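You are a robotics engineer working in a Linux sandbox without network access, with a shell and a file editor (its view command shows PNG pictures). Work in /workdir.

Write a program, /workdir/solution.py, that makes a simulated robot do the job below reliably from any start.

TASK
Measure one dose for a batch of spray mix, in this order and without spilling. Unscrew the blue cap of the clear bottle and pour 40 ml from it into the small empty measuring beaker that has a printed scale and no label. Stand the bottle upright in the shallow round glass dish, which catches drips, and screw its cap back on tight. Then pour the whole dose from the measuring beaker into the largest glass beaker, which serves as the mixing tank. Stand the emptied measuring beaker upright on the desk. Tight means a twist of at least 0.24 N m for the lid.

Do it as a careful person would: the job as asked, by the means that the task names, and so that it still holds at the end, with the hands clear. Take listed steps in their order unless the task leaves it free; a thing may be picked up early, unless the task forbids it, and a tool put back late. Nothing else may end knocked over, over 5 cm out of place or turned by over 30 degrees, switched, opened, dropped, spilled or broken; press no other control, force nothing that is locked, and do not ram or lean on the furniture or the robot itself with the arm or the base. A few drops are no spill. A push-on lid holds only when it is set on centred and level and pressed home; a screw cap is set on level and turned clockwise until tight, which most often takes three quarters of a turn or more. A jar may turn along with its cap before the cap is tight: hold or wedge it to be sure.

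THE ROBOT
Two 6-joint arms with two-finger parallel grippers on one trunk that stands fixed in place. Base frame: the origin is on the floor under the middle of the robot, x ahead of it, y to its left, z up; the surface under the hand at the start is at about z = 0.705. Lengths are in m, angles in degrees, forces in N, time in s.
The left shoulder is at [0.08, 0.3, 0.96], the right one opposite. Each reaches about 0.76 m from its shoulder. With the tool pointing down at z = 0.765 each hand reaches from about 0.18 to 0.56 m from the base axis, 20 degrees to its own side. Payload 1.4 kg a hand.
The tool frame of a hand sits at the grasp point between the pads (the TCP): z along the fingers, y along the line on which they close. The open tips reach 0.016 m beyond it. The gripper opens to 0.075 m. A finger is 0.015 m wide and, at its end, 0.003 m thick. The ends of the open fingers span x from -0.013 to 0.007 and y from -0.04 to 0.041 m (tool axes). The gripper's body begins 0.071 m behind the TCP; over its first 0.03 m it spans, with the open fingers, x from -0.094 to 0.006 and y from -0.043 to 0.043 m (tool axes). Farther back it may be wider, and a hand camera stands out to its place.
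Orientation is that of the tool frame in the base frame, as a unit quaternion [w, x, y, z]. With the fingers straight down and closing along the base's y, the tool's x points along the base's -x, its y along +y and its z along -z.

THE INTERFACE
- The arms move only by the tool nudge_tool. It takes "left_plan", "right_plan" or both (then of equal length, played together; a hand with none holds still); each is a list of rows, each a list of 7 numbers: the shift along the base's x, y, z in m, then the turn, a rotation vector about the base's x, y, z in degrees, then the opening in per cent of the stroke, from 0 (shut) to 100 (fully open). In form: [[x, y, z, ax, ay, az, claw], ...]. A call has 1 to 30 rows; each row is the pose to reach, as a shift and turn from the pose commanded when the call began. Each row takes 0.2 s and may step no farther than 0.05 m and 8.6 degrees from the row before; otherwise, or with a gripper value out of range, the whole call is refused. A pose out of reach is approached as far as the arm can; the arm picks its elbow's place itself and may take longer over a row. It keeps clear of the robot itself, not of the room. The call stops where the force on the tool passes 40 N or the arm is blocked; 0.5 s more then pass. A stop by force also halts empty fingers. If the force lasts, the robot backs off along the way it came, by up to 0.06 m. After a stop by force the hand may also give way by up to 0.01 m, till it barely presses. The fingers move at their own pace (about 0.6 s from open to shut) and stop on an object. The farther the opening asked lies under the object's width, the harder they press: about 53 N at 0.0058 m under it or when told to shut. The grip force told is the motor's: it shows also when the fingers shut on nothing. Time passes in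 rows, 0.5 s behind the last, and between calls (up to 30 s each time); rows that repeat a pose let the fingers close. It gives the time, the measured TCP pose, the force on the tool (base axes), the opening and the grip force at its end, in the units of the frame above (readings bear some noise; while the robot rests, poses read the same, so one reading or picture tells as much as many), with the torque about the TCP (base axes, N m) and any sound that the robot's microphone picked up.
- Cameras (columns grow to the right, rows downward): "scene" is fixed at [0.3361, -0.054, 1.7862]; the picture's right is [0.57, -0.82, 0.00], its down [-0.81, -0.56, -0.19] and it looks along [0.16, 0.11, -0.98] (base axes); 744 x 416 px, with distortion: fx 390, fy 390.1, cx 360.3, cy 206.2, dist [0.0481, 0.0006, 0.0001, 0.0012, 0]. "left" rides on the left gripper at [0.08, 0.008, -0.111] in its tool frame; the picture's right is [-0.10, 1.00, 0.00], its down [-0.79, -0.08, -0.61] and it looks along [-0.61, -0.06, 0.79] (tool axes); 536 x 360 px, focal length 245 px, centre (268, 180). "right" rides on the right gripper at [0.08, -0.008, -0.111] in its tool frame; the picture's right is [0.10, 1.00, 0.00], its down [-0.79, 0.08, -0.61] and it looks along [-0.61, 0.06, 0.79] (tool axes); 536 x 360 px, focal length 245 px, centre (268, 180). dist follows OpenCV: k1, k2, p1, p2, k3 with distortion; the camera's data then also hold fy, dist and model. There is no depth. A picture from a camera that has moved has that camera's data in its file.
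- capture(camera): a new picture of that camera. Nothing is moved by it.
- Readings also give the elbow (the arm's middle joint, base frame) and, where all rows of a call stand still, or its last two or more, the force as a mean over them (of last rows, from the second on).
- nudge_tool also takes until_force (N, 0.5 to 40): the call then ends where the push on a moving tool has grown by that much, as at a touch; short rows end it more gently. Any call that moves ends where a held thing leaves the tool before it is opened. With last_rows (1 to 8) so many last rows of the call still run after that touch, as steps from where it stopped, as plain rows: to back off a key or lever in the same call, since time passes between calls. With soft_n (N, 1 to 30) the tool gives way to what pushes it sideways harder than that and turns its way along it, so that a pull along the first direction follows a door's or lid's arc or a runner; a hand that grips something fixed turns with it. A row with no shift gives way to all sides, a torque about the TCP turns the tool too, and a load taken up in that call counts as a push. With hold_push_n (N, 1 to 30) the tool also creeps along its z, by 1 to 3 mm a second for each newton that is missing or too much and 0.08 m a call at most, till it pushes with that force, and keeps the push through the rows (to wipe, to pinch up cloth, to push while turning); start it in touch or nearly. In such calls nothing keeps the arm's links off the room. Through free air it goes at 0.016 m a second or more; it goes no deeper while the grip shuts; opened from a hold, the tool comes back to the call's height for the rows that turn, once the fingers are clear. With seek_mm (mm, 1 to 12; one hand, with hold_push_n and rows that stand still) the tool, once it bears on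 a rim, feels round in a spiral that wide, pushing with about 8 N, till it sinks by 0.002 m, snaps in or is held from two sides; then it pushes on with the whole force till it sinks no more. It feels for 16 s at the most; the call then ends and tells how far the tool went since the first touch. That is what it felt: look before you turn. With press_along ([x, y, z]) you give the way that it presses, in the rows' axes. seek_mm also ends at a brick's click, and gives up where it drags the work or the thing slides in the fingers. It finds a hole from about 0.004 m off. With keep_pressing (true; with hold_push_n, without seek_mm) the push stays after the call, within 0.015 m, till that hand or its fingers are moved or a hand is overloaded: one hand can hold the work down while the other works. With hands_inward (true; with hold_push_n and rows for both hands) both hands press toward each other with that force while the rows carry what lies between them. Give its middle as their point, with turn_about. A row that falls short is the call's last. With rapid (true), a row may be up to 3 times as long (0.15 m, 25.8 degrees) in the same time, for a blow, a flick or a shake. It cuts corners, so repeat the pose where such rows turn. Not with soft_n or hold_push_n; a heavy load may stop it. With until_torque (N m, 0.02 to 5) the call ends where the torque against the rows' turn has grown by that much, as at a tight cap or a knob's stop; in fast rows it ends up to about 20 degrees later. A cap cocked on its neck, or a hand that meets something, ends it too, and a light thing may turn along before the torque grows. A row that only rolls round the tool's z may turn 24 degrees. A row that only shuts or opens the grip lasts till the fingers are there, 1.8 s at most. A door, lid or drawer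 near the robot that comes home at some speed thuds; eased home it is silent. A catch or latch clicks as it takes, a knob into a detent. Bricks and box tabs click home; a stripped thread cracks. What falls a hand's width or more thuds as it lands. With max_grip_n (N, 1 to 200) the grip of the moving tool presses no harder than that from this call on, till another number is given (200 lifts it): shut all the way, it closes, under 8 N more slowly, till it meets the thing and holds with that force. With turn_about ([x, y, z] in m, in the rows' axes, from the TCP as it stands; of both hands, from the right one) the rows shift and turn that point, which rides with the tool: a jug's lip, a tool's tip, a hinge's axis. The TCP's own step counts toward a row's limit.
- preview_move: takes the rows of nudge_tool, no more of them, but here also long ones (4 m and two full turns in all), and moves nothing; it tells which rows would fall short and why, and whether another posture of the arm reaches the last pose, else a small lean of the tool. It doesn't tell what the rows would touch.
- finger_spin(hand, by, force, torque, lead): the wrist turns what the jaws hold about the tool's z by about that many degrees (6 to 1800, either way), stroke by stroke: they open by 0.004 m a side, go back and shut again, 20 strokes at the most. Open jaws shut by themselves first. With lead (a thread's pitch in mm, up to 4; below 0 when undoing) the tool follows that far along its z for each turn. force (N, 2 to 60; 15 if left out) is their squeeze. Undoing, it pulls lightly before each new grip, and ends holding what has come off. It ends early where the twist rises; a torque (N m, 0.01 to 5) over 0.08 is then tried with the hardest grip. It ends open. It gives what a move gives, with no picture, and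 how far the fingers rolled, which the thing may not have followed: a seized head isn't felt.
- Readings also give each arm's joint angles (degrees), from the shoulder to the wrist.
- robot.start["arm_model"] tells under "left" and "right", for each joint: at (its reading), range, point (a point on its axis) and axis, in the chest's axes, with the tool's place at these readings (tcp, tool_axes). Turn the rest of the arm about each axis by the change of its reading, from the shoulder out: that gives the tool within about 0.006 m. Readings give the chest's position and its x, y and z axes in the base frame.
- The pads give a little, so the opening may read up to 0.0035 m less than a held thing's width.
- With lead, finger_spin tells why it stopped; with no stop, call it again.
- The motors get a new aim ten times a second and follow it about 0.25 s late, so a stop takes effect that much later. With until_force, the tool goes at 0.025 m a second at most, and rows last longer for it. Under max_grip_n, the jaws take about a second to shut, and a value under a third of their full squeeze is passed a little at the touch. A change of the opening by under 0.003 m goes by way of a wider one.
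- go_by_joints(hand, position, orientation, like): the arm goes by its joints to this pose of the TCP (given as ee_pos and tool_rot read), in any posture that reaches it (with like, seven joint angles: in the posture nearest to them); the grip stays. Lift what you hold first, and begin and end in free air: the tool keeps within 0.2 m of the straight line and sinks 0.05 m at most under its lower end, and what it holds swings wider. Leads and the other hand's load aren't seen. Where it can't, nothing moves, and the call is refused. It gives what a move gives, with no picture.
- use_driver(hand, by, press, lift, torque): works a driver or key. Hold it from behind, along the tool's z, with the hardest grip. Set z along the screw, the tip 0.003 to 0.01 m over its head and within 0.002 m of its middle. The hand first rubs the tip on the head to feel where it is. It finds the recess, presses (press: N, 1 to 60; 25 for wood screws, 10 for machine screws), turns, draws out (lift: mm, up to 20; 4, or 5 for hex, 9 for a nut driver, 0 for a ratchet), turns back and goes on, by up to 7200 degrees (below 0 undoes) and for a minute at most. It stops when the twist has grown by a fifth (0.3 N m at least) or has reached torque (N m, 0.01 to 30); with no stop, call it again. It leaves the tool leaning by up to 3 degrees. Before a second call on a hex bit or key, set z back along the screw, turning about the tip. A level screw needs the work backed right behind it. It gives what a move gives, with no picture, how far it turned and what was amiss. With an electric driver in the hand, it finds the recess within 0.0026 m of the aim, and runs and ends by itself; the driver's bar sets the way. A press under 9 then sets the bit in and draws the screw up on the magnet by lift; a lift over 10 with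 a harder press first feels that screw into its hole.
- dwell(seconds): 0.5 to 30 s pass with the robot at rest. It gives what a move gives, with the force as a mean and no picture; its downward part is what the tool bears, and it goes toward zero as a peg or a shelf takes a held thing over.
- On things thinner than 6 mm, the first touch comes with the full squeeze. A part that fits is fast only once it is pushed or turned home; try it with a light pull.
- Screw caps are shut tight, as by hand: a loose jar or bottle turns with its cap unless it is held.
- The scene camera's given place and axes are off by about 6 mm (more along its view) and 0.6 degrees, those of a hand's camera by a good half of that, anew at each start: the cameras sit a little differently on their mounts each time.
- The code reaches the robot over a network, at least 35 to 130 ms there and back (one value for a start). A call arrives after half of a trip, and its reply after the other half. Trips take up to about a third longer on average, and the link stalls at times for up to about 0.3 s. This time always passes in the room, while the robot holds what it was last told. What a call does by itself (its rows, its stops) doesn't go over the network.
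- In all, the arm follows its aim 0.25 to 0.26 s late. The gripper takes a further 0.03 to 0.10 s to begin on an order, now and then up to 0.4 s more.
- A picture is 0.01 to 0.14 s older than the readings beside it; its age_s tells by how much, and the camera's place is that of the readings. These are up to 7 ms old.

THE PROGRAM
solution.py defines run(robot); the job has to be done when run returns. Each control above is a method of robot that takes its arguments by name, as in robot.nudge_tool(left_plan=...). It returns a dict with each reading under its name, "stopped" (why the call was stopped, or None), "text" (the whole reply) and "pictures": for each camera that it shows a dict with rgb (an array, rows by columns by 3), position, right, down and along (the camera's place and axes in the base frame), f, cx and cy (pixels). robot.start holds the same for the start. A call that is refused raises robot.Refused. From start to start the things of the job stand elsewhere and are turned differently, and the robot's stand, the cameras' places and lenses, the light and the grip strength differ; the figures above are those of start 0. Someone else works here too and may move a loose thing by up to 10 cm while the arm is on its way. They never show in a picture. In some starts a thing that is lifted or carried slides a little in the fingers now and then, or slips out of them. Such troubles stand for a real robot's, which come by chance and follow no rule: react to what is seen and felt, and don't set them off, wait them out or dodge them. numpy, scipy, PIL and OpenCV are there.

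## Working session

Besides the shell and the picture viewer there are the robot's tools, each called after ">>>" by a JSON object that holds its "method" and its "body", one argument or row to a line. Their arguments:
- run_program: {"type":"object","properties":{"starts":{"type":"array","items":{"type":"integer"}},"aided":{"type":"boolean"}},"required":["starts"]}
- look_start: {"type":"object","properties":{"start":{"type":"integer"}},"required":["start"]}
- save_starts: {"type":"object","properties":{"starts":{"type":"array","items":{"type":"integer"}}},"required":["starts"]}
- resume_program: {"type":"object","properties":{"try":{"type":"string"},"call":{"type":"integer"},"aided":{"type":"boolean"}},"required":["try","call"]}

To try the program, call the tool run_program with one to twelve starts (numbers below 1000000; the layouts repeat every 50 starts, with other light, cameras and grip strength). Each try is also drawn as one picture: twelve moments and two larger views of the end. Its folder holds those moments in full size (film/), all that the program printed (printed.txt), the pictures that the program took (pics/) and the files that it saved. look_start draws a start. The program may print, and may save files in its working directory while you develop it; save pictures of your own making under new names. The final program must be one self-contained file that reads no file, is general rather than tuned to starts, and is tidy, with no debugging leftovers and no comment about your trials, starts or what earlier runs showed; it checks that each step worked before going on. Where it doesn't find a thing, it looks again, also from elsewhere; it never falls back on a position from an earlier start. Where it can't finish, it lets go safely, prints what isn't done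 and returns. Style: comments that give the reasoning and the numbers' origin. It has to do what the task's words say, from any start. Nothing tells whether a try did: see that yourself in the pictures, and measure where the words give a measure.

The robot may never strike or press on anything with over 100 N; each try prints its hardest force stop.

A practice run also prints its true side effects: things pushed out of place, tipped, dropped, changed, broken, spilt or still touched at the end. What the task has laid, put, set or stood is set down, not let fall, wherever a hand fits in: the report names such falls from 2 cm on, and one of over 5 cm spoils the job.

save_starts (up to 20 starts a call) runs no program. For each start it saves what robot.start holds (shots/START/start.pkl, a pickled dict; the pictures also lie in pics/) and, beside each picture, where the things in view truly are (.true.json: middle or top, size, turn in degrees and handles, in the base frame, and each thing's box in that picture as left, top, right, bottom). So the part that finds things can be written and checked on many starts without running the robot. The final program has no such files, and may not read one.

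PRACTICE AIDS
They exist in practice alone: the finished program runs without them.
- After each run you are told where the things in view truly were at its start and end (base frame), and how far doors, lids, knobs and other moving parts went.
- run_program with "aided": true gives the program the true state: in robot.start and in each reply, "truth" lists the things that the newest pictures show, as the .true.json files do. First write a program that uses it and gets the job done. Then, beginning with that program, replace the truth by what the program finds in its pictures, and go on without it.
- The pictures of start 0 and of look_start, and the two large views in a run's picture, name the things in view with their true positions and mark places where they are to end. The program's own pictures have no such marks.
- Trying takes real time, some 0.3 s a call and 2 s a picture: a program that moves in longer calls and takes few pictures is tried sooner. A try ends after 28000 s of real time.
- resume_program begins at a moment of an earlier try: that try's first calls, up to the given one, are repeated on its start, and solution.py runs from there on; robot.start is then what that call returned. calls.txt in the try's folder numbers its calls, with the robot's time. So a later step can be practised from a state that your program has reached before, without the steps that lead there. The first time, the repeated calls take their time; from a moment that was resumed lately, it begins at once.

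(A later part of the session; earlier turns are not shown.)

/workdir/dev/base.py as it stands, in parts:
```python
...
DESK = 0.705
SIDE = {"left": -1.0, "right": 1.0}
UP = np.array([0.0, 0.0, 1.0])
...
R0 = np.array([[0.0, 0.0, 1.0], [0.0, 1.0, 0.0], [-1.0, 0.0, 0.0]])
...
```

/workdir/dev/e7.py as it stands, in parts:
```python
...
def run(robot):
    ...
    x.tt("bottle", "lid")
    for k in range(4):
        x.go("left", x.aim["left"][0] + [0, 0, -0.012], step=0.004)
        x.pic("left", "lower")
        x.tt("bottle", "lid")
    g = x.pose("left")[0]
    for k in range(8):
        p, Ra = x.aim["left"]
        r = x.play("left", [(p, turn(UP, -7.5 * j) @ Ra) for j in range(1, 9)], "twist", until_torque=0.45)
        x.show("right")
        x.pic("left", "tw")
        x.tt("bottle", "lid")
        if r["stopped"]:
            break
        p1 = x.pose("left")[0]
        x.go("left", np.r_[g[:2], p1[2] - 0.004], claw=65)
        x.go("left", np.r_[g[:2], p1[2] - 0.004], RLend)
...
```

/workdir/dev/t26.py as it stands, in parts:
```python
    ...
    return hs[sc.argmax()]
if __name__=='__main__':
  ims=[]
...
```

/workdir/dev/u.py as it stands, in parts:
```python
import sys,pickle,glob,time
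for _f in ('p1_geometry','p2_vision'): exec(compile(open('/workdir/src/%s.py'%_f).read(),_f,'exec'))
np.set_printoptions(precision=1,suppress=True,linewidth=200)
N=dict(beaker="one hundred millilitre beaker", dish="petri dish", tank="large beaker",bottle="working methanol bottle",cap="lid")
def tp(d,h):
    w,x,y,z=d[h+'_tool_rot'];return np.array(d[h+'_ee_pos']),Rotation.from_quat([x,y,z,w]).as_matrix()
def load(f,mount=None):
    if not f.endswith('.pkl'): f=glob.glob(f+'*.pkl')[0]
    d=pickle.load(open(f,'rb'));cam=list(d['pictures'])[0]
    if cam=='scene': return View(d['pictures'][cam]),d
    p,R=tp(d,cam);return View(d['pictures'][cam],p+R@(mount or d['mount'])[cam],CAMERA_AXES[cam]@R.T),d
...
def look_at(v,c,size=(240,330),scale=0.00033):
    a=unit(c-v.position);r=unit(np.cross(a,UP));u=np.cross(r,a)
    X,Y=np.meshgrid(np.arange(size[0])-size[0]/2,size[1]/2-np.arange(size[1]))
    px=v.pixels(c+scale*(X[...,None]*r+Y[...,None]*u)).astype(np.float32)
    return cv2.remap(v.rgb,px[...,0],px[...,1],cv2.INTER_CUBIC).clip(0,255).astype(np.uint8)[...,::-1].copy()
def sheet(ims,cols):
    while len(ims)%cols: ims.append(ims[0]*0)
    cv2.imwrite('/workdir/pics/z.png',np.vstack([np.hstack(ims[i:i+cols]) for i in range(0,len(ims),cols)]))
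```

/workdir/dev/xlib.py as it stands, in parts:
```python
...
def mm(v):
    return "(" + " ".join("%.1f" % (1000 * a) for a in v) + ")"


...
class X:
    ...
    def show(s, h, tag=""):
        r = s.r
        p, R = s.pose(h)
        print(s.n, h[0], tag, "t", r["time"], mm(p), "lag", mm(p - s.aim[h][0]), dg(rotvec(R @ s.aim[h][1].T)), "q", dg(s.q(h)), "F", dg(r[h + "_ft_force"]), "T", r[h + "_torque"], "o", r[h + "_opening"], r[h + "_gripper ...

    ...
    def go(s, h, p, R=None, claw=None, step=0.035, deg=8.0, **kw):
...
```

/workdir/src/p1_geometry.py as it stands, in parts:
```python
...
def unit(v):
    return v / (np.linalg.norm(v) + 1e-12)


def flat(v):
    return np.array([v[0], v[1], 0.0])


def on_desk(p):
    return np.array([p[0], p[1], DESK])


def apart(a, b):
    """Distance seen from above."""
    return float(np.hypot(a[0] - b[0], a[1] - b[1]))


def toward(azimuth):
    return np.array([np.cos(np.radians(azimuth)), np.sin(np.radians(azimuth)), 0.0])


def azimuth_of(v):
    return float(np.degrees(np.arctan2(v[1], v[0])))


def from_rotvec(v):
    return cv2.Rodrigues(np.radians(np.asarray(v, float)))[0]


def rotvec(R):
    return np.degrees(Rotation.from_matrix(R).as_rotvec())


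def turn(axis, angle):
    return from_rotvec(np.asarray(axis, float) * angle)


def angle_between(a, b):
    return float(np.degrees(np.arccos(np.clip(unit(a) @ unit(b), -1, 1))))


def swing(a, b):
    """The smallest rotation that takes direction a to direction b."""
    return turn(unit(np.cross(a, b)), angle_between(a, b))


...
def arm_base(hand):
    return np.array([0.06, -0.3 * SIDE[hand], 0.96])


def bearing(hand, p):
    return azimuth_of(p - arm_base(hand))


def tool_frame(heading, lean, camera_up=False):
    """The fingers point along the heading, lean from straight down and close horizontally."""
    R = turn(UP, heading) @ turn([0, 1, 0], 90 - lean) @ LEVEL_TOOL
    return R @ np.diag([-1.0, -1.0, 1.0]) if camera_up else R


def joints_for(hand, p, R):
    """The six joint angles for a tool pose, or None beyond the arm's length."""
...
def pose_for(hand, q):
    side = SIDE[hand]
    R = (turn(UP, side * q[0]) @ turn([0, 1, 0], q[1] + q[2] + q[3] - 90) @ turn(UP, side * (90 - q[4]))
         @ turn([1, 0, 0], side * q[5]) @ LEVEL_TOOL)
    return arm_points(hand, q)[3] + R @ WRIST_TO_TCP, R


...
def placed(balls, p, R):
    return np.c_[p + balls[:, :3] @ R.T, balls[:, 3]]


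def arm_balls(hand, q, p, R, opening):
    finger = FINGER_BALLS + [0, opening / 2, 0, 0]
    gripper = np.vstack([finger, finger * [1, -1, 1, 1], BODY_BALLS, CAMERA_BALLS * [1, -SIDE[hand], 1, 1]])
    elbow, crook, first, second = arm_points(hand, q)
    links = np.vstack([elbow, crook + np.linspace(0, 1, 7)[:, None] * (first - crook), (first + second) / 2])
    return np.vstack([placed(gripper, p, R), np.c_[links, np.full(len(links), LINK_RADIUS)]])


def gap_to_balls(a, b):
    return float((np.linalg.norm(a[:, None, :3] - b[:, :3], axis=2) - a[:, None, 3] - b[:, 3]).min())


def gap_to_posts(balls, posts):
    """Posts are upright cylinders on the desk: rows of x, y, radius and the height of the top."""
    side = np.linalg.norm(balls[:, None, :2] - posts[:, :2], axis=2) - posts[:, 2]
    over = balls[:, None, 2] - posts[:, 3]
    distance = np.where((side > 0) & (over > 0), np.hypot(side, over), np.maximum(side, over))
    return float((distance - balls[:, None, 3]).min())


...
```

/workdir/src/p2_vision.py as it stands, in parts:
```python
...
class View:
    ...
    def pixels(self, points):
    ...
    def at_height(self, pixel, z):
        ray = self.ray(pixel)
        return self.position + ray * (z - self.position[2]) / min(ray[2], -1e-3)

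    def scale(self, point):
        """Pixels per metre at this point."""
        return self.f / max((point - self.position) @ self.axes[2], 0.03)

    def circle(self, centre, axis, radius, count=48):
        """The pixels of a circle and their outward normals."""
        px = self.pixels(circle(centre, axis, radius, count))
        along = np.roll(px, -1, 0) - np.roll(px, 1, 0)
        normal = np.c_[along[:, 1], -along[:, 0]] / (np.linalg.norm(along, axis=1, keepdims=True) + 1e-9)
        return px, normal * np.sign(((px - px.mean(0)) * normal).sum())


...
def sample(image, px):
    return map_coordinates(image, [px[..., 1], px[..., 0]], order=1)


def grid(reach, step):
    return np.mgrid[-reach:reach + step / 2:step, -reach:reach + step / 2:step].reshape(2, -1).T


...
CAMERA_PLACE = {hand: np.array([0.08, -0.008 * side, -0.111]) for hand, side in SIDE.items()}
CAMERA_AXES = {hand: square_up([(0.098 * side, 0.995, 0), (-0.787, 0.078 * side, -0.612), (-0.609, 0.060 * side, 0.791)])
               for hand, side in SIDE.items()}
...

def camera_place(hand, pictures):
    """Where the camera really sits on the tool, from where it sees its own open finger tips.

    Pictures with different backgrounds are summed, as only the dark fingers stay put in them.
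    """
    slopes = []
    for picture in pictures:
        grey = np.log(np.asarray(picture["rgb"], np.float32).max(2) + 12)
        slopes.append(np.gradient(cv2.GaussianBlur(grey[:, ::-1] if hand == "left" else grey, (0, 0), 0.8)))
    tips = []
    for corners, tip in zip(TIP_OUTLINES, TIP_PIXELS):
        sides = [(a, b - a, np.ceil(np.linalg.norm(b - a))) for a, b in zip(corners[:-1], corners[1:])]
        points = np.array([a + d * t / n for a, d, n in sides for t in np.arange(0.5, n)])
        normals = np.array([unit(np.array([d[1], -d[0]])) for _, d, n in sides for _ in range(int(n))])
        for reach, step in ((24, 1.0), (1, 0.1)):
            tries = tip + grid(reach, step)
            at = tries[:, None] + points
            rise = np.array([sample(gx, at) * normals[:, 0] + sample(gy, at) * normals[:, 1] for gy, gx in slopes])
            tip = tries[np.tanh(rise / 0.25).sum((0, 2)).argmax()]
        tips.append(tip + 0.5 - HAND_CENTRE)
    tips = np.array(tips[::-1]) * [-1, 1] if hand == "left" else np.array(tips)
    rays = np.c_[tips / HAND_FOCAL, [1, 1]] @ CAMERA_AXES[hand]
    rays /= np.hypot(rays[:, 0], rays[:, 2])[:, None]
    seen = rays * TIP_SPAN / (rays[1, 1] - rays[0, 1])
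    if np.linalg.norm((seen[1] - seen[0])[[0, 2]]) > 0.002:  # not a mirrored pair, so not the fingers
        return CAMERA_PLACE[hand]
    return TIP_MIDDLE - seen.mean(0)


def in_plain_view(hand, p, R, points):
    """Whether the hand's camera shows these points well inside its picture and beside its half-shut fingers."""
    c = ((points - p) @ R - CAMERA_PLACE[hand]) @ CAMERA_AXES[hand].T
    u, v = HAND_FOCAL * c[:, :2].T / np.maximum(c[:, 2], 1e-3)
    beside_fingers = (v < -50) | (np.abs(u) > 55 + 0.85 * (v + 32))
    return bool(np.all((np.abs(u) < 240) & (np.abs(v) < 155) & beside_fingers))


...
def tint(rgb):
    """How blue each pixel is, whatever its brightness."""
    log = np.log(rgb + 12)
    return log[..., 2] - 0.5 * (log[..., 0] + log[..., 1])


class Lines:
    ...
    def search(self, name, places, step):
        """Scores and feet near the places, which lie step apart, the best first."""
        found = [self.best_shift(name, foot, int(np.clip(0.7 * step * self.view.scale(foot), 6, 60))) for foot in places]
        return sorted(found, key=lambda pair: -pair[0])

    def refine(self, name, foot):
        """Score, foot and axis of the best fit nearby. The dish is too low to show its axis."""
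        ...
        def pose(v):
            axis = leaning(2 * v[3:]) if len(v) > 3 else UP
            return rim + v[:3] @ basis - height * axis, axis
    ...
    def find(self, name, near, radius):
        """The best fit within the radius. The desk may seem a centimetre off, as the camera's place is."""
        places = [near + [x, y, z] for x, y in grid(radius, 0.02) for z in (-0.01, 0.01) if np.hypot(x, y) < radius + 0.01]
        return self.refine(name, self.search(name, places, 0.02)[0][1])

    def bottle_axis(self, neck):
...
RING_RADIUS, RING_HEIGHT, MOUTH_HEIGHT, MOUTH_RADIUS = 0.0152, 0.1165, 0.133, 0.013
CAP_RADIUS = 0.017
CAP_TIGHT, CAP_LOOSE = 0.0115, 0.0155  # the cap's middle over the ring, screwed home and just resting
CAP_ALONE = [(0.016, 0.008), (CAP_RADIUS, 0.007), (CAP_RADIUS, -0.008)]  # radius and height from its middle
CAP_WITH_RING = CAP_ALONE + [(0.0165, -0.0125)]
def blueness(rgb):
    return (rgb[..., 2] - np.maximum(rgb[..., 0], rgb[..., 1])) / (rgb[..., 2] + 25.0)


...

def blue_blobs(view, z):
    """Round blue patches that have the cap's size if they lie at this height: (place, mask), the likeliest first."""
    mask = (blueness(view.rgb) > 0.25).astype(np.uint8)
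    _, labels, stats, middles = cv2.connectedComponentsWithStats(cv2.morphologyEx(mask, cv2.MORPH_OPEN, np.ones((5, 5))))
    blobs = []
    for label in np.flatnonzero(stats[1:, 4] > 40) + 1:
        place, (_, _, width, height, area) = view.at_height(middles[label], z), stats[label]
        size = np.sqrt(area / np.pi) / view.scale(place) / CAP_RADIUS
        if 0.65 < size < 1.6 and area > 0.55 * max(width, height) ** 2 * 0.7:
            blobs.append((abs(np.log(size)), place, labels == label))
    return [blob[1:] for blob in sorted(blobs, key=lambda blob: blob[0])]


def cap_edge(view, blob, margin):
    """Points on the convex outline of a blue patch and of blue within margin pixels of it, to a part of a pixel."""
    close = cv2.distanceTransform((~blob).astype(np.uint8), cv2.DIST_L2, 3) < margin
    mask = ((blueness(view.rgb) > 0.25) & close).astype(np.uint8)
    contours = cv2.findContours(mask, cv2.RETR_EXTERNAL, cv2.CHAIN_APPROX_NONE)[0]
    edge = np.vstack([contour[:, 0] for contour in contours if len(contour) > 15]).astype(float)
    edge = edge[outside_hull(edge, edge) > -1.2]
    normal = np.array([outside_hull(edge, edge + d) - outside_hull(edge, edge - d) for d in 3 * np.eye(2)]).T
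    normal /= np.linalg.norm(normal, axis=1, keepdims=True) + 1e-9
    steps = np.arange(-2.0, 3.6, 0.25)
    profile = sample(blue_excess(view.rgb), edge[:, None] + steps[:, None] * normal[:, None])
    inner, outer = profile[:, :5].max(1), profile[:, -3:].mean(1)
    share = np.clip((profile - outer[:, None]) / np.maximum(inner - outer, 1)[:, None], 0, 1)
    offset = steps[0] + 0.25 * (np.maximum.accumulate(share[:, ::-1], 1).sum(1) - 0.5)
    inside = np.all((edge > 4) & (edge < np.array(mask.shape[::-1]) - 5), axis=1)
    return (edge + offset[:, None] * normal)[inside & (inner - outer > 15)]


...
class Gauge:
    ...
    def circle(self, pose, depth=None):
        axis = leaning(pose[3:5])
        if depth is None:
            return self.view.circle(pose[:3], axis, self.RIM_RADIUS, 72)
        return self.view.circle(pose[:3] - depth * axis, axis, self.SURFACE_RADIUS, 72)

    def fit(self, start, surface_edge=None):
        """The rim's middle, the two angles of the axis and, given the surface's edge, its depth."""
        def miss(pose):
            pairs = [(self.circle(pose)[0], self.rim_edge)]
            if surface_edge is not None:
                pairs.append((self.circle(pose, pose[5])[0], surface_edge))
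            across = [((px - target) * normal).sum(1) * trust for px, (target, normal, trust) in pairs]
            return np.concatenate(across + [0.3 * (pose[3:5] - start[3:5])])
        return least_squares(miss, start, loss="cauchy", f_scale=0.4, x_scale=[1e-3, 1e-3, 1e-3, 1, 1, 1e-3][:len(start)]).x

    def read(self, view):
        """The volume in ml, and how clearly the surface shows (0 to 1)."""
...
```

```bash
cd /workdir/src && python - <<'EOF'
s=open('p2_vision.py').read()
s=s.replace("""        places = [near + [x, y, z] for x, y in grid(radius, 0.02) for z in (-0.01, 0.01) if np.hypot(x, y) < radius + 0.01]
        return self.refine(name, self.search(name, places, 0.02)[0][1])
""","""        places = [near + [x, y, z] for x, y in grid(radius, 0.02) for z in (-0.016, 0, 0.016) if np.hypot(x, y) < radius + 0.01]
        feet = []
        for _, foot in self.search(name, places, 0.02):
            if len(feet) < 5 and all(np.linalg.norm(foot - other) > 0.004 for other in feet):
                feet.append(foot)
        return max((self.refine(name, foot) for foot in feet), key=lambda fit: fit[0])
""")
s=s.replace("return np.concatenate(across + [0.3 * (pose[3:5] - start[3:5])])","return np.concatenate(across + [(pose[:3] - start[:3]) / 0.005, 0.3 * (pose[3:5] - start[3:5])])")
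s=s.replace("""        return least_squares(miss, start, loss="cauchy", f_scale=0.4, x_scale""","""        return least_squares(miss, start, loss="soft_l1", f_scale=0.25, x_scale""")
open('p2_vision.py','w').write(s)
EOF
cd ../dev; python u1.py | grep -v near-half | cut -c1-110; cat > u2.py <<'EOF'
from u import *
R7='../runs/007_start7/'
v0,d=load(R7+'p075');ims=[]
for t in ('p081','p084','p087','p090','p093','p096','p102'):
    v,d=load(R7+t);ch=np.log(v.rgb+12)-np.log(v0.rgb+12);v.rgb=(128+ch*300).astype(np.float32)
    ims.append(look_at(v,np.array([.455,-.02,.725]),(190,190),.00035))
sheet(ims,7)
EOF
python u2.py
```

```text
52 b 0.59 [-3. -3.  8.] 0.5s t 0.66 [-5. -1. -2.] 0.5s d 0.52 [ 0. -0.  4.] 0.2s cap [ 2.  -2.8  2. ] ax [ 1.7
55 b 0.45 [-4. -1.  6.] 0.5s t 0.66 [ 6. -3. 13.] 0.7s d 0.55 [ -6.  -4. -13.] 0.2s cap [-3.1  3.1 -4.4] ax [-
58 b 0.35 [-14.  15.  17.] 0.5s t 0.61 [ -2. -11.   4.] 0.6s d 0.49 [12. -7. 11.] 0.2s cap [5.9 1.4 2.5] ax [-
59 b 0.57 [-7.  3. -5.] 0.5s t 0.63 [-3. -6.  9.] 0.6s d 0.52 [-1.  4.  0.] 0.2s cap [ 0.2  4.8 -0.8] ax [ 0.2
62 b 0.52 [ -0. -10.  18.] 0.5s t 0.59 [12. 11. 11.] 0.6s d 0.48 [ -2.  -0. -10.] 0.2s cap [-7.3 -4.8 -5.9] ax
64 b 0.53 [ 0. -4.  4.] 0.5s t 0.61 [-12.  15. -15.] 0.7s d 0.48 [ 2. -0. -1.] 0.2s cap [ 0.6 -4.5 -0.7] ax [-
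65 b 0.56 [-5.  5.  8.] 0.5s t 0.63 [-0.  3.  1.] 0.5s d 0.46 [-3. 11. -7.] 0.2s cap [ 2.5  8.7 -3.2] ax [ 0.5
67 b 0.51 [ 2. -5.  9.] 0.5s t 0.57 [ -8.  18. -10.] 0.5s d 0.49 [ 7. -2.  4.] 0.2s cap [-4.4  4.9  1.3] ax [-
68 b 0.56 [ 0. -3.  9.] 0.4s t 0.62 [-1.  6. -1.] 0.5s d 0.55 [ -8. -15.  -8.] 0.2s cap [-4.6 -3.7 -3.6] ax [0
69 b 0.48 [-5. 15. -6.] 0.5s t 0.60 [ -9. -12.  -3.] 0.6s d 0.53 [ 0. 11. -6.] 0.2s cap [ 1.9  7.1 -5.1] ax [ 
0.5463558469738151 [-3.1 -3.7] [450.9 -19.7 771.3   3.7  -3.1]
p078_left_t87 83.9 0.0 ml 0.12 0.02s
p081_left_t88 85.8 0.0 ml 0.17 0.02s
p084_left_t89 87.8 15.0 ml 0.24 0.06s
p087_left_t90 89.8 25.7 ml 0.43 0.06s
p090_left_t91 91.7 29.6 ml 0.55 0.06s
p093_left_t92 93.7 34.9 ml 0.65 0.05s
/p096_left_dw 96.0 43.2 ml 0.64 0.06s
/p099_left_dw 98.2 44.6 ml 0.61 0.06s
/p102_left_dw 100.5 40.7 ml 0.69 0.07s
105_left_back 101.5 41.4 ml 0.67 0.06s
107_left_back 102.3 41.4 ml 0.65 0.07s
9_left_calm15 105.6 41.4 ml 0.66 0.07s
1_left_calm15 106.9 41.4 ml 0.58 0.07s
```

View /workdir/pics/z.png

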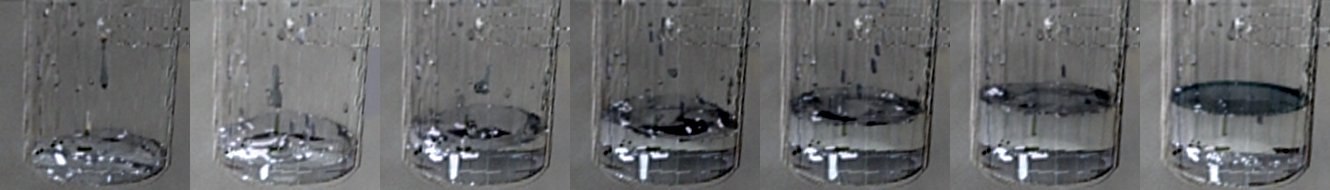

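```bash
cd /workdir/src && cat > p3_motion.py <<'EOF'

# ------------------------------------------------------------------------------------------------ motion

class Trouble(Exception):
    """A step did not work; it may be tried again."""


def blend(a, b, share):
    return a[0] + share * (b[0] - a[0]), from_rotvec(share * rotvec(b[1] @ a[1].T)) @ a[1]


def strides(a, b, step, angle):
    """How many steps of this length or angle lie between two poses."""
    return max(np.linalg.norm(b[0] - a[0]) / step, np.linalg.norm(rotvec(b[1] @ a[1].T)) / angle, 1e-6)


def paced(path, step, angle):
    """One pose for each row along a path; the first and last rows are short, so that nothing sloshes or swings."""
    marks = np.cumsum([0] + [strides(a, b, step, angle) for a, b in zip(path, path[1:])])
    lengths = np.ones(int(np.ceil(marks[-1])) + (marks[-1] > 2))
    lengths[[0, -1]] = 0.5
    poses = []
    for mark in np.cumsum(lengths) * marks[-1] / lengths.sum():
        k = min(np.searchsorted(marks, mark), len(path) - 1)
        poses.append(blend(path[k - 1], path[k], (mark - marks[k - 1]) / (marks[k] - marks[k - 1])))
    return poses


def raised(pose, height):
    return pose[0] + height * UP, pose[1]


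# Each thing as a stack of cylinders (radius, height of the top), and its width where it is gripped.
STACKS = {"bottle": [(0.033, 0.085), (0.025, 0.105), (0.018, 0.137)], "beaker": [(0.028, 0.072)],
          "tank": [(0.048, 0.125)], "dish": [(0.044, 0.014)], "cap": [(0.017, 0.016)]}
WIDTHS = {"bottle": 0.066, "beaker": 0.051, "cap": 0.034}


class Held:
    """A thing in the fingers: the middle of its foot and its axis, in the tool frame."""

    def __init__(self, name, pose, foot):
        self.name, self.heading, self.upright = name, azimuth_of(pose[1][:, 2]), pose[1]
        self.foot, self.axis = (foot - pose[0]) @ pose[1], UP @ pose[1]
        balls, low = [], 0.0
        for radius, top in STACKS[name]:
            for height in np.linspace(low + 0.008, top - 0.008, int((top - low) / 0.025) + 1):
                balls += [(*point, 0.008) for point in circle(self.foot + height * self.axis, self.axis, radius - 0.007, 8)]
            low = top
        self.balls = np.array(balls)

    def standing(self, foot, heading):
        """The tool pose in which it is upright with its foot there."""
        R = turn(UP, heading - self.heading) @ swing(self.upright @ self.axis, UP) @ self.upright
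        return foot - R @ self.foot, R

    def pouring(self, lip, heading, azimuth, tilt, height, radius):
        """The tool pose in which it is tipped toward the azimuth, with the lowest point of its mouth at the lip."""
        p, R = self.standing(-height * UP - radius * toward(azimuth), heading)
        tip = turn(toward(azimuth + 90), tilt)
        return lip + tip @ p, tip @ R


class Arm:
    """One arm. Its soft joints trail their command, so each move is given from where the hand is read to be."""

    def __init__(self, robot, hand, readings):
        self.robot, self.hand, self.readings = robot, hand, readings
        self.camera = CAMERA_PLACE[hand]
        self.plumb = np.eye(3)  # from the tool's frame as read to the true one, as far as a picture has shown it
        self.claw = 100.0
        self.held = None
        self.aim = self.pose

    @property
    def pose(self):
        w, x, y, z = self.readings[self.hand + "_tool_rot"]
        return np.array(self.readings[self.hand + "_ee_pos"]), Rotation.from_quat([x, y, z, w]).as_matrix() @ self.plumb

    @property
    def heading(self):
        return azimuth_of(self.pose[1][:, 2])

    @property
    def opening(self):
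        return self.readings[self.hand + "_opening"]

    def held_point(self, height=0.0):
        """Where the point of the held thing's axis at this height over its foot is."""
        p, R = self.pose
        return p + R @ (self.held.foot + height * self.held.axis)

    def view(self, picture):
        p, R = self.pose
        return View(picture, p + R @ self.camera, CAMERA_AXES[self.hand] @ R.T)

    def look(self):
        return self.view(self.robot.capture(camera=self.hand)["pictures"][self.hand])

    def set_plumb(self, axis, point):
        """Takes an axis that was seen for truly upright; gives where a point seen with it then lies."""
        p, R = self.pose
        fix = swing(axis, UP)
        change = R.T @ fix @ R
        self.plumb, self.aim = self.plumb @ change, (self.aim[0], self.aim[1] @ change)
        return p + fix @ (point - p)

    def rows(self, poses, start):
        return [[*map(float, p - start[0]), *map(float, rotvec(R @ start[1].T)), float(self.claw)] for p, R in poses]

    def book(self, reply, start, end):
        """Notes a call's outcome; tells whether it was stopped."""
        self.readings.update(reply)
        self.aim = self.pose if reply["stopped"] else (self.aim[0] + end[0] - start[0], end[1] @ start[1].T @ self.aim[1])
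        if self.held and self.opening < WIDTHS[self.held.name] - 0.008:
            name, self.lost_at, self.held = self.held.name, self.held_point(), None
            raise Slipped(self, name)
        return bool(reply["stopped"])

    def play(self, poses, may_stop=False, **options):
        """One row for each pose; tells whether the rows were stopped."""
        start = self.pose
        for first in range(0, len(poses), 30):
            part = poses[first:first + 30]
            reply = self.robot.nudge_tool(**{self.hand + "_plan": self.rows(part, start)}, **options)
            stopped = self.book(reply, start, part[-1])
            if "hold_push_n" in options:
                self.aim = self.pose
            if stopped and not may_stop:
                raise Trouble(f"the {self.hand} arm was stopped: {reply['stopped']}")
            if stopped:
                return True
            start = part[-1]
        return False

    def follow(self, path, step=0.04, angle=8.0, **options):
        return self.play(paced([self.pose] + path, step, angle), **options)

    def shift(self, by, step=0.015):
        p, R = self.pose
        self.follow([(p + by, R)], step)

    def settle(self, pose, within=0.002, tries=3, step=0.02):
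        """Goes to a pose, and makes up for what the joints then lack."""
        for _ in range(tries):
            if strides(self.pose, pose, within, 500 * within) < 1:
                break
            self.follow([pose], step, 6.0)

    def wait(self, seconds):
        """The call itself adds half a second."""
        self.play([self.pose] * max(1, round((seconds - 0.5) / 0.2)))

    def relax(self, sag):
        """Commands the pose that the hand is in, so that it neither presses nor springs when it lets go."""
        p, R = self.pose
        self.follow([(2 * p - self.aim[0] + sag * UP, R @ self.aim[1].T @ R)], 0.02)

    def open(self, claw=100.0):
        self.held, self.claw = None, claw
        self.play([self.pose])

    def shut_on(self, name, foot, **options):
        """The pads give, so the opening may read up to 0.0035 less than the thing's width."""
        self.claw = 0.0
        self.play([self.pose], **options)
        if not -0.006 < self.opening - WIDTHS[name] < 0.004:
            width = self.opening
            self.open()
            raise Trouble(f"the {self.hand} hand shut to {width:.3f} m, not on the {name}")
        p, R = self.pose
        self.held = Held(name, (p, R), foot - R[:, 1] * ((foot - p) @ R[:, 1]))  # the fingers centre it

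    def lift(self, height):
        """The joints take up their friction and the load before the hand rises, so it needs a second go."""
        self.settle(raised(self.pose, height), 0.006, 2, 0.015)

    def lower_to_touch(self, expected):
        """Lowers the hand to about the expected height, and on until it stays behind its command."""
        p, R = self.pose
        self.settle((np.r_[p[:2], expected + 0.010], R), 0.003, 2, 0.012)
        behind = 0.0
        for _ in range(9):
            z = self.pose[0][2]
            self.play([(np.r_[p[:2], z - 0.006], R)])
            moved = z - self.pose[0][2]
            behind = behind + 0.006 - moved if moved < 0.003 else 0.0
            if behind > (0.009 if z < expected + 0.008 else 0.02):
                return
        raise Trouble(f"the {self.held.name} met nothing to stand on")


class Slipped(Trouble):
    def __init__(self, arm, name):
        super().__init__(f"the {name} slipped out of the {arm.hand} hand")
        self.arm, self.name = arm, name


class Desk:
    """What stands where, and how much room a pose of an arm has among it."""
    # Other lab things stand behind those of the job, none of the nearer ones higher than a small beaker.
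    CLUTTER_TOP = DESK + 0.075
    # A tall cabinet stands right of the work, 0.3 m beyond the things and at least this far from the robot.
    WALL_Y = -0.62

    def __init__(self, arms):
        self.arms = arms
        self.feet = {}
        self.front, self.back, self.wall = 0.25, 0.55, self.WALL_Y

    def posts(self, ignore=(), **moved):
        held = [arm.held.name for arm in self.arms.values() if arm.held]
        feet = {**{name: foot for name, foot in self.feet.items() if name not in held}, **moved}
        return np.array([(9.0, 9.0, 0.0, 0.0)] + [(*foot[:2], radius, DESK + top) for name, foot in feet.items()
                                                 if name not in ignore for radius, top in STACKS[name]])

    @staticmethod
    def balls(arm, pose, opening=None):
        """The arm's balls and the angle that its joints have to spare; no balls out of reach."""
        q = joints_for(arm.hand, *pose)
        if q is None:
            return None, -99.0
        balls = arm_balls(arm.hand, q, *pose, arm.opening if opening is None else opening)
        return balls, float(np.min([q - JOINT_LOW, JOINT_HIGH - q]))

    def other_arm(self, arm, poses=None):
        other = self.arms["left" if arm.hand == "right" else "right"]
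        parts = [self.balls(other, pose)[0] for pose in poses or [other.pose]]
        parts += [placed(other.held.balls, *pose) for pose in poses or [other.pose] if other.held]
        return np.vstack([part for part in parts if part is not None] + [[9.0, 9.0, 9.0, 0.0]])

    def room(self, arm, poses, posts, other, opening=None, held=None, load_posts=None):
        """The least gap at any of the poses; a degree to spare in a joint counts as 4 mm."""
        return min(self.gaps(arm, poses, posts, other, opening, held, load_posts))

    def gaps(self, arm, poses, posts, other, opening=None, held=None, load_posts=None):
        held = held or arm.held
        for pose in poses:
            balls, spare = self.balls(arm, pose, opening)
            if spare < 0:
                yield -0.1
                return
            x, y, z, r = balls.T
            gaps = [0.004 * spare, gap_to_posts(balls, posts), gap_to_balls(balls, other),
                    (z - r).min() - DESK + 0.012,  # the desk's height is known better than any place on it
                    (y - r).min() - self.wall,
                    (np.maximum(self.back - x, z - self.CLUTTER_TOP) - r).min() + 0.01,
                    (np.max([x - 0.11, np.abs(y) - 0.2, z - 0.98], axis=0) - r).min()]  # the trunk
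            if held:
                load = placed(held.balls, *pose)
                gaps += [gap_to_posts(load, posts if load_posts is None else load_posts), gap_to_balls(load, other)]
            yield min(gaps)

    def route(self, arm, goal):
        """The roomiest of the direct way and of detours over and around things. A vessel is kept upright."""
        start, posts, other = arm.pose, self.posts(), self.other_arm(arm)
        keep_upright = arm.held is not None and arm.held.name != "cap"

        def leg(a, b):
            shares = np.linspace(0, 1, int(strides(a, b, 0.025, 12.0)) + 2)[1:]
            ends = [joints_for(arm.hand, *pose) for pose in (a, b)]
            if keep_upright or ends[0] is None or ends[1] is None:
                return [blend(a, b, share) for share in shares]
            return [pose_for(arm.hand, ends[0] + share * (ends[1] - ends[0])) for share in shares]

        def path(stops):
            return [pose for a, b in zip([start] + stops, stops + [goal]) for pose in leg(a, b)]
        tight = [(end[0], 0.03 - max(self.room(arm, [end], posts, other), -0.01)) for end in (start, goal)]

        def room(stops):
            # Next to an end that is itself close to something, no more room can be asked for than it has.
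            poses = path(stops)
            return min(gap + max(0.0, *(lack - 0.4 * np.linalg.norm(pose[0] - end) for end, lack in tight))
                       for pose, gap in zip(poses, self.gaps(arm, poses, posts, other)))
        middle, options = blend(start, goal, 0.5), [(0.0, [])]
        for up in (0.04, 0.08, 0.13, 0.18):
            top = max(start[0][2], goal[0][2]) + up - 0.04
            options += [(0.002 + 0.02 * up, [raised(middle, up)]),
                        (0.003 + 0.02 * up, [raised(end, top - end[0][2]) for end in (start, goal)])]
        for azimuth, by, up in itertools.product(range(0, 360, 60), (0.07, 0.14), (0.0, 0.08)):
            options.append((0.003 + 0.03 * (by + up), [(middle[0] + by * toward(azimuth) + up * UP, middle[1])]))
        stops = roomiest(options, room, least=0.008)
        if stops is None:
            raise Trouble(f"the {arm.hand} hand has no clear way")
        return path(stops)

    def travel(self, arm, goal):
        """An open vessel goes at half the pace."""
        careful = arm.held is not None and arm.held.name != "cap"
        arm.follow(self.route(arm, goal), 0.025 if careful else 0.045, 8.0)

EOF
cat > p4_job.py <<'EOF'

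# --------------------------------------------------------------------------------------------------- job

DOSE = 40.0
# The right hand holds the bottle's body from the side, its camera above, looking down on neck and desk. The
# wrist can do that only with the fingers turned well to the left of the arm's bearing.
BOTTLE_LEAN, BOTTLE_GRIP_HEIGHT = 56.0, 0.066
BOTTLE_HEADINGS = [(0.0002 * abs(offset - 68), offset) for offset in (68, 62, 75, 55, 85, 45, 95, 35, 110)]
# The left hand takes the cap from the other side, its camera below and level with the neck.
CAP_LEAN, CAP_STROKE, CAP_GRIP_RISE, CAP_CLAW = 45.0, 60.0, 0.004, 72.0
CAP_TORQUE = 0.45  # N m, about twice what counts as tight
CARRY_HEIGHT = 0.035  # clears the dish, sag included, and is no long fall
DISH_FLOOR = 0.004
GOOD_FIT = {"beaker": 0.33, "tank": 0.36, "dish": 0.22}  # true matches score about 0.5, chance ones under 0.25
SHOVE = 0.13  # someone may have moved a thing by 0.1, and the cameras disagree by the rest


class Job:
    def __init__(self, robot):
        self.robot, self.readings = robot, dict(robot.start)
        self.left, self.right = (Arm(robot, hand, self.readings) for hand in SIDE)
        self.desk = Desk({"left": self.left, "right": self.right})
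        self.feet = self.desk.feet
        self.capped, self.in_dish = True, False
        self.station = None  # where both hands work on the cap: spot, right heading, first left heading
        self.seat = None  # the ring as the left tool has it when its cap rests on the neck, and that tool's turn
        self.dish_home = None  # the bottle's foot and the right heading when it was stood in the dish
        self.dose = 0.0

    # ------------------------------------------------------------------------------------------- finding

    @staticmethod
    def aside(arm):
        """A pose in which the arm hides nothing of the desk from the scene camera."""
        side = SIDE[arm.hand]
        if arm.held and arm.held.name != "cap":
            return arm.held.standing(np.array([0.27, -0.40 * side, DESK + 0.15]), arm.held.heading - 40 * side)
        return np.array([0.19, -0.40 * side, 0.93]), tool_frame(-35 * side, 0)

    def scene(self):
        return View(self.robot.capture(camera="scene")["pictures"]["scene"])

    def survey(self):
        """Takes both arms out of the way, finds the four things from above and sees where the hand cameras sit."""
        arms = (self.left, self.right)
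        starts = [arm.pose for arm in arms]
        paths = [[blend(arm.pose, self.aside(arm), share) for share in np.linspace(0.1, 1, 10)] for arm in arms]
        reply = self.robot.nudge_tool(**{arm.hand + "_plan": arm.rows(path, arm.pose) for arm, path in zip(arms, paths)})
        for arm, start, path in zip(arms, starts, paths):
            arm.book(reply, start, path[-1])
            picture = self.robot.capture(camera=arm.hand)["pictures"][arm.hand]
            arm.camera = camera_place(arm.hand, [self.robot.start["pictures"][arm.hand], picture])
        view = self.scene()
        for name in ("bottle", "dish", "tank", "beaker"):
            self.find_from_above(view, name)
        places = np.array(list(self.feet.values()))
        self.desk.back = max(self.feet["beaker"][0] + 0.15, places[:, 0].max() + 0.075)
        self.desk.wall = min(Desk.WALL_Y, places[:, 1].min() - 0.28)
        # The desk's front edge is where its pale top gives way to the red-brown floor.
        xs = np.arange(0.15, places[:, 0].min() + 0.01, 0.005)
        strip = np.stack(np.broadcast_arrays(xs[:, None], np.linspace(-0.25, 0.15, 41), DESK), -1)
        pale = np.median(sample(tint(view.rgb), view.pixels(strip)), axis=1)
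        self.desk.front = xs[2 + np.argmax(pale[4:] - pale[:-4])]

    def find_from_above(self, view, name, near=None):
        """Finds a thing where the hands could work with it; near an earlier place, if it has one."""
        def possible(foot):
            others = [(other, at) for other, at in self.feet.items() if other != name]
            free = all(apart(foot, at) > STACKS[other][0][0] + 0.5 * STACKS[name][0][0] for other, at in others)
            hands = {"tank": ["left"], "beaker": ["left", "right"]}.get(name, ["right"])
            reached = all(apart(foot, arm_base(hand)) < 0.68 for hand in hands) and foot[0] > 0.22
            return free and reached and (near is None or apart(foot, near) < SHOVE + 0.03)
        if name == "bottle":
            found = [(1.0, place) for place in blue_blobs(view, DESK + MOUTH_HEIGHT)]
        else:
            places = [np.array([0.46 + x, y, DESK]) for x, y in grid(0.6, 0.04) if abs(x) < 0.26]
            found = Lines(view).search(name, [place for place in places if possible(place)], 0.04)
            # Seen from above, an empty beaker has the desk's colour, and one with a sample in it hasn't.
            colour = cv2.blur(tint(view.rgb), (9, 9))
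            found = [(score, foot) for score, foot in found if name == "dish" or
                     sample(colour, view.pixels([foot + 0.02 * UP]))[0] > np.median(sample(colour, view.pixels(places))) - 0.25]
        found = [foot for score, foot in found if score > 0.22 and possible(foot)]
        if not found:
            raise Trouble(f"the {name} is not to be seen")
        self.feet[name] = on_desk(found[0])

    def look_again(self, arm, name):
        """Looks for a thing from above, with the arm that sought it out of the way."""
        self.desk.travel(arm, self.aside(arm))
        self.find_from_above(self.scene(), name, self.feet[name])

    def see_glass(self, view, name, radius=SHOVE):
        """The foot and axis of a glass thing in a hand's picture, or None; first where it was last seen."""
        lines = Lines(view)
        for reach in sorted({min(0.03, radius), radius}):
            score, foot, axis = lines.find(name, self.feet[name], reach)
            others = [at for other, at in self.feet.items() if other not in (name, "bottle")]
            if score > GOOD_FIT[name] and abs(foot[2] - DESK) < 0.035 and all(apart(foot, at) > 0.04 for at in others):
                return foot, axis
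        return None

    def see_neck(self, view, radius):
        """The middle of the bottle's ring as the right hand's camera shows it from above, or None."""
        near = self.feet["bottle"] + RING_HEIGHT * UP
        if not self.capped:
            return fit_ring(view, near, radius)
        cap = fit_cap(view, near + CAP_TIGHT * UP, radius, CAP_WITH_RING)
        return None if cap is None else cap - CAP_TIGHT * UP

    def approach(self, arm, name, plan, see):
        """Goes to where the plan looks at a thing from, until it is seen where the plan took it to be.

        plan() gives a choice that begins with that pose, see(view) the thing's foot and axis or None.
        """
        for _ in range(4):
            choice = plan()
            if choice is None:
                raise Trouble(f"the {arm.hand} hand has no room at the {name}")
            self.desk.travel(arm, choice[0])
            arm.settle(choice[0], 0.008, 1)
            view = arm.look()
            seen = see(view)
            if seen is None:
                self.look_again(arm, name)
                continue
            moved, self.feet[name] = apart(seen[0], self.feet[name]), seen[0]
            if moved < 0.035:
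                return choice, view, seen[1]
        raise Trouble(f"the {arm.hand} hand's camera does not find the {name}")

    # ---------------------------------------------------------------------------------------- the bottle

    def bottle_grip(self, heading, height=BOTTLE_GRIP_HEIGHT):
        """The pads' middle is 3 mm short of the TCP."""
        return self.feet["bottle"] + height * UP + 0.003 * toward(heading), tool_frame(heading, BOTTLE_LEAN, True)

    def take_bottle(self):
        """The open fingers have 4 mm to spare on each side, so they come down over the neck, aimed twice more."""
        right = self.right
        if right.held:
            return

        def plan():
            posts, other = self.desk.posts(ignore=["bottle"]), self.desk.other_arm(right)
            options = [(dislike, bearing("right", self.feet["bottle"]) + offset) for dislike, offset in BOTTLE_HEADINGS]
            heading = roomiest(options, lambda h: self.desk.room(
                right, [self.bottle_grip(h, z) for z in (BOTTLE_GRIP_HEIGHT, 0.13, 0.2)], posts, other, STROKE))
            return None if heading is None else (self.bottle_grip(heading, 0.2), heading)

        def see(view):
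            neck = self.see_neck(view, SHOVE)
            return None if neck is None else (neck - RING_HEIGHT * UP, UP)
        (_, heading), view, _ = self.approach(right, "bottle", plan, see)
        neck = self.feet["bottle"] + RING_HEIGHT * UP
        self.feet["bottle"] = right.set_plumb(Lines(view).bottle_axis(neck), neck) - RING_HEIGHT * UP
        for height in (0.135, 0.105, BOTTLE_GRIP_HEIGHT):
            right.settle(self.bottle_grip(heading, height), 0.002, 2, 0.015)
            neck = self.see_neck(right.look(), 0.015)
            if neck is None:
                raise Trouble("the bottle is not under the right hand")
            self.feet["bottle"] = neck - RING_HEIGHT * UP
        right.settle(self.bottle_grip(heading), 0.003, 2)
        right.shut_on("bottle", self.feet["bottle"])
        self.check_bottle_in_hand(standing=True)

    def check_bottle_in_hand(self, standing=False):
        """Sees where the neck is in the hand. A bottle that slid in the air is taken to have turned between the pads."""
        right, held = self.right, self.right.held
        self.feet["bottle"] = right.held_point()
        neck = self.see_neck(right.look(), 0.03) if self.capped else \
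            fit_ring(right.look(), right.held_point(RING_HEIGHT), 0.025, right.pose[1] @ held.axis)
        if neck is None:
            raise Trouble("the bottle's neck does not show in the right hand")
        p, R = right.pose
        if not standing:
            pads = held.foot - (held.foot @ held.axis) * held.axis
            held.axis = unit((neck - p) @ R - pads)
        held.foot = (neck - p) @ R - RING_HEIGHT * held.axis
        self.feet["bottle"] = right.held_point()

    def carry(self, arm, spot, heading):
        """Brings the held thing upright over a spot."""
        if arm.held_point()[2] < DESK + 0.6 * CARRY_HEIGHT:
            arm.lift(CARRY_HEIGHT)
        goal = arm.held.standing(on_desk(spot) + CARRY_HEIGHT * UP, heading)
        self.desk.travel(arm, goal)
        arm.settle(goal, 0.004, 2)

    def put_down(self, arm, surface=DESK):
        arm.lower_to_touch(arm.pose[0][2] + surface - arm.held_point()[2])
        self.feet[arm.held.name] = arm.held_point()

    def let_go(self, arm):
        """Opens the hand round a thing that stands, and draws it up clear of it."""
        name = arm.held.name
        self.feet[name] = arm.held_point()
        arm.relax(0.004)
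        arm.open()
        self.withdraw(arm, name)

    def withdraw(self, arm, name):
        p, R = arm.pose
        top = self.feet[name][2] + STACKS[name][-1][1]
        arm.settle((p + 0.025 * UP, R), 0.004, 2, 0.012)
        arm.settle((np.r_[p[:2], top + 0.055] - 0.015 * toward(arm.heading), R), 0.015, 2, 0.025)

    # ------------------------------------------------------------------------------------------- the cap

    def cap_grip(self, ring, heading, rise=CAP_TIGHT):
        return ring + (rise + CAP_GRIP_RISE) * UP, tool_frame(heading, CAP_LEAN)

    def dish_heading(self):
        """The right hand's heading for standing the bottle in the dish, or None."""
        right, dish = self.right, on_desk(self.feet["dish"])
        posts, other = self.desk.posts(ignore=["dish", "bottle"]), np.array([[9.0, 9.0, 9.0, 0.0]])
        options = [(dislike, bearing("right", dish) + offset) for dislike, offset in BOTTLE_HEADINGS]
        return roomiest(options, lambda h: self.desk.room(
            right, [right.held.standing(dish + z * UP, h) for z in (DISH_FLOOR, CARRY_HEIGHT)], posts, other))

    def plan_station(self):
        """A spot that both hands work at well, and that the dish can be slid to by a short straight way.

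        The cap goes back on best where it came off, as the arms' errors are then the same.
        """
        left, right, dish = self.left, self.right, on_desk(self.feet["dish"])
        at_dish = right.heading if self.in_dish else self.dish_heading()
        if at_dish is None:
            raise Trouble("the right hand cannot reach the dish")
        posts, nobody = self.desk.posts(ignore=["dish", "bottle"]), np.array([[9.0, 9.0, 9.0, 0.0]])
        spots = [np.array([0.44 + x, y - 0.12, DESK]) for x, y in grid(0.24, 0.02)]
        options = []
        for spot in spots + [on_desk(self.station[0] if self.station else right.held_point()), dish]:
            reach = apart(spot, arm_base("left"))
            if reach > 0.66 or not self.desk.front + 0.065 < spot[0] < self.desk.back - 0.07:
                continue
            if not self.in_dish and apart(spot, dish) < 0.1:
                continue
            dislike = 0.03 * apart(spot, dish) + 0.15 * max(0.0, reach - 0.57)
            dislike += 0.004 * (apart(spot, self.station[0] if self.station else right.held_point()) > 0.005)
            options.append((dislike, spot))
        plans = {}

        def room(spot):
            way = dish + np.linspace(0, 1, 8)[:, None] * (spot - dish)
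            gap = gap_to_posts(np.c_[way[1:], np.full(7, STACKS["dish"][0][0])], posts)
            if gap < 0.012:
                return gap - 0.012
            best = -1.0
            for offset, sweep in itertools.product((68, 58, 80), (-45, -25, -65)):
                heading, first = bearing("right", spot) + offset, bearing("left", spot) + sweep
                slide = [right.held.standing(at, at_dish + (heading - at_dish) * k / 7) for k, at in enumerate(way)]
                strokes = [self.cap_grip(spot + RING_HEIGHT * UP, first + CAP_STROKE * k / 2) for k in range(3)]
                value = min(gap, self.desk.room(right, slide[:0:-2], posts, nobody),
                            self.desk.room(left, strokes + [raised(strokes[2], 0.05)], posts,
                                           self.desk.balls(right, slide[-1])[0], 0.055) + 0.005 if
                            joints_for("right", *slide[-1]) is not None else -1.0)
                if value > best + 0.003:
                    best, plans[tuple(spot)] = value, (spot, heading, first)
                if best > 0.027 or value < -0.05:
                    break
            return best
        spot = roomiest(options, room)
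        if spot is None:
            raise Trouble("there is no spot at which both hands can work on the cap")
        self.station = plans[tuple(spot)]

    def see_ring(self, radius=0.012, under_cap=True):
        """The ring in the left hand's picture; the bottle's place follows it."""
        ring = fit_ring(self.left.look(), self.feet["bottle"] + RING_HEIGHT * UP, radius, under_cap=under_cap)
        if ring is not None:
            self.feet["bottle"] = ring - RING_HEIGHT * UP
        return ring

    def reach_for_cap(self, heading):
        """Brings the left hand's open fingers round the cap that is on the bottle."""
        left = self.left
        self.feet["bottle"] = self.right.held_point()
        for back, radius in ((0.035, 0.04), (0.0, 0.015)):
            p, R = self.cap_grip(self.feet["bottle"] + RING_HEIGHT * UP, heading)
            pose = p + back * (UP - toward(heading)), R
            if back:
                self.desk.travel(left, pose)
            left.settle(pose, 0.003, 2)
            cap = fit_cap(left.look(), self.feet["bottle"] + (RING_HEIGHT + CAP_TIGHT) * UP, radius, CAP_ALONE)
            if cap is None:
                raise Trouble("the left hand's camera does not find the cap")
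            self.feet["bottle"] = cap - (RING_HEIGHT + CAP_TIGHT) * UP

    def grip_cap(self, heading, rise):
        """Shuts the left hand on the cap, whose middle is about rise over the ring."""
        ring = self.feet["bottle"] + RING_HEIGHT * UP
        self.left.settle(self.cap_grip(ring, heading, rise), 0.002, 2)
        self.left.shut_on("cap", ring + (rise - 0.008) * UP)

    def twist(self, angle, pace=7.5, **options):
        """Turns the left hand about the cap's upright axis; tells whether that was stopped."""
        p, R = self.left.pose
        return self.left.play([(p, turn(UP, a) @ R) for a in np.linspace(0, angle, int(np.ceil(abs(angle) / pace)) + 1)[1:]], **options)

    def regrip_cap(self, heading, rise):
        left = self.left
        left.open(CAP_CLAW)
        p, R = self.cap_grip(self.feet["bottle"] + RING_HEIGHT * UP, heading, rise)
        left.follow([(p + left.pose[0] - left.aim[0], R @ left.aim[1].T @ left.pose[1])], 0.02, 8.4)
        self.see_ring()
        self.grip_cap(heading, rise)

    def uncap(self):
        left, right = self.left, self.right
        if not self.capped:
            return
        self.take_bottle()
        self.plan_station()
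        spot, heading, first = self.station
        if apart(spot, right.held_point()) > 0.005 or abs(heading - right.heading) > 6:
            self.carry(right, spot, heading)
            self.put_down(right)
        self.reach_for_cap(first)
        self.grip_cap(first, CAP_TIGHT)
        for stroke in range(1, 13):
            self.twist(CAP_STROKE)
            rise = min(CAP_TIGHT + 0.0008 * stroke, CAP_LOOSE)
            # The thread runs for three quarters of a turn or more. From then on a light pull shows if it is free.
            if stroke * CAP_STROKE >= 300 and self.pull_cap():
                return
            self.regrip_cap(first, rise)
        raise Trouble("the cap does not come off")

    def pull_cap(self):
        left = self.left
        ring = self.see_ring()
        if ring is None:
            return False
        p, R = left.pose
        seat = (ring - p) @ R
        left.shift(0.03 * UP, 0.008)
        ring = self.see_ring(0.015)
        if ring is None or (seat - (ring - left.pose[0]) @ left.pose[1]) @ (UP @ R) < 0.005:
            left.shift(-0.03 * UP, 0.01)
            return False
        self.capped, self.seat = False, (seat, R)
        left.held = Held("cap", (p, R), p + R @ seat + (CAP_LOOSE - 0.008) * UP)
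        left.settle((p + 0.03 * UP, R), 0.004, 2)
        left.shift(0.02 * UP - 0.04 * toward(left.heading), 0.025)
        return True

    def off_seat(self, radius):
        """The shift of the left hand that would put its cap where it rested on the neck, or None."""
        if self.see_ring(radius) is None:
            return None
        p, R = self.left.pose
        return self.feet["bottle"] + RING_HEIGHT * UP - p - R @ self.seat[0]

    def seat_cap(self):
        """Lowers the cap in short steps, each aimed anew: joints that keep moving one way have no backlash."""
        left, (seat, R) = self.left, self.seat
        R = turn(UP, self.station[2] + CAP_STROKE - azimuth_of(R[:, 2])) @ R
        self.feet["bottle"] = self.right.held_point()
        above = self.feet["bottle"] + (RING_HEIGHT + 0.045) * UP - R @ seat, R
        self.desk.travel(left, above)
        # Range is what a camera judges worst, so further tries aim a little short and a little long.
        for bias in (0.0, 0.0, 0.002, -0.002):
            left.settle(above, 0.004, 2)
            for _ in range(12):
                miss = self.off_seat(0.03)
                if miss is None:
                    raise Trouble("the left hand's camera does not find the bottle's neck")
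                across, height = flat(miss) + bias * toward(left.heading), -miss[2]
                # The cap's skirt meets the neck 9 mm above its seat.
                if height < 0.0135 and np.linalg.norm(across) < 0.0012:
                    break
                down = np.clip(height - 0.011 - 1.5 * max(0.0, np.linalg.norm(across) - 0.002), 0.0, 0.008)
                left.play([(left.pose[0] + across - down * UP, R)])
            above = raised(left.pose, 0.025)
            left.play([left.pose] * 3, may_stop=True, hold_push_n=5, seek_mm=4, press_along=[0, 0, -1])
            miss = self.off_seat(0.015)
            if miss is not None and -miss[2] < 0.003:
                return
        left.settle(above, 0.004, 2)
        raise Trouble("the cap does not go over the neck")

    def recap(self):
        left, right = self.left, self.right
        self.take_bottle()
        self.plan_station()
        spot, heading, first = self.station
        self.slide_dish(spot, heading)
        # Sliding tips the bottle a little; let go for a moment, it stands straight again.
        right.relax(0.004)
        right.open()
        right.shut_on("bottle", self.feet["bottle"])
        self.check_bottle_in_hand(standing=True)
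        if left.held:
            self.seat_cap()
            self.capped = True
        else:
            self.reach_for_cap(first + CAP_STROKE)
            self.grip_cap(first + CAP_STROKE, CAP_LOOSE)
        turned, stops = 0.0, 0
        for _ in range(12):
            before = left.heading - right.heading
            stopped = self.twist(-CAP_STROKE, 7.5 if turned < 170 else 4.0, may_stop=True, until_torque=CAP_TORQUE)
            turned += before - (left.heading - right.heading)
            # Tight is where a second grip, too, meets the torque at once.
            stops = stops + 1 if stopped else 0
            if stops == 2:
                break
            self.regrip_cap(first + CAP_STROKE, max(CAP_LOOSE - 0.004 * turned / 300, CAP_TIGHT))
        else:
            raise Trouble("the cap turns without getting tight")
        left.open()
        left.shift(0.05 * UP - 0.04 * toward(left.heading), 0.02)

    # ------------------------------------------------------------------------------------------ the dish

    def stand_in_dish(self):
        right = self.right
        if self.in_dish:
            return
        self.take_bottle()

        def plan():
            heading = self.dish_heading()
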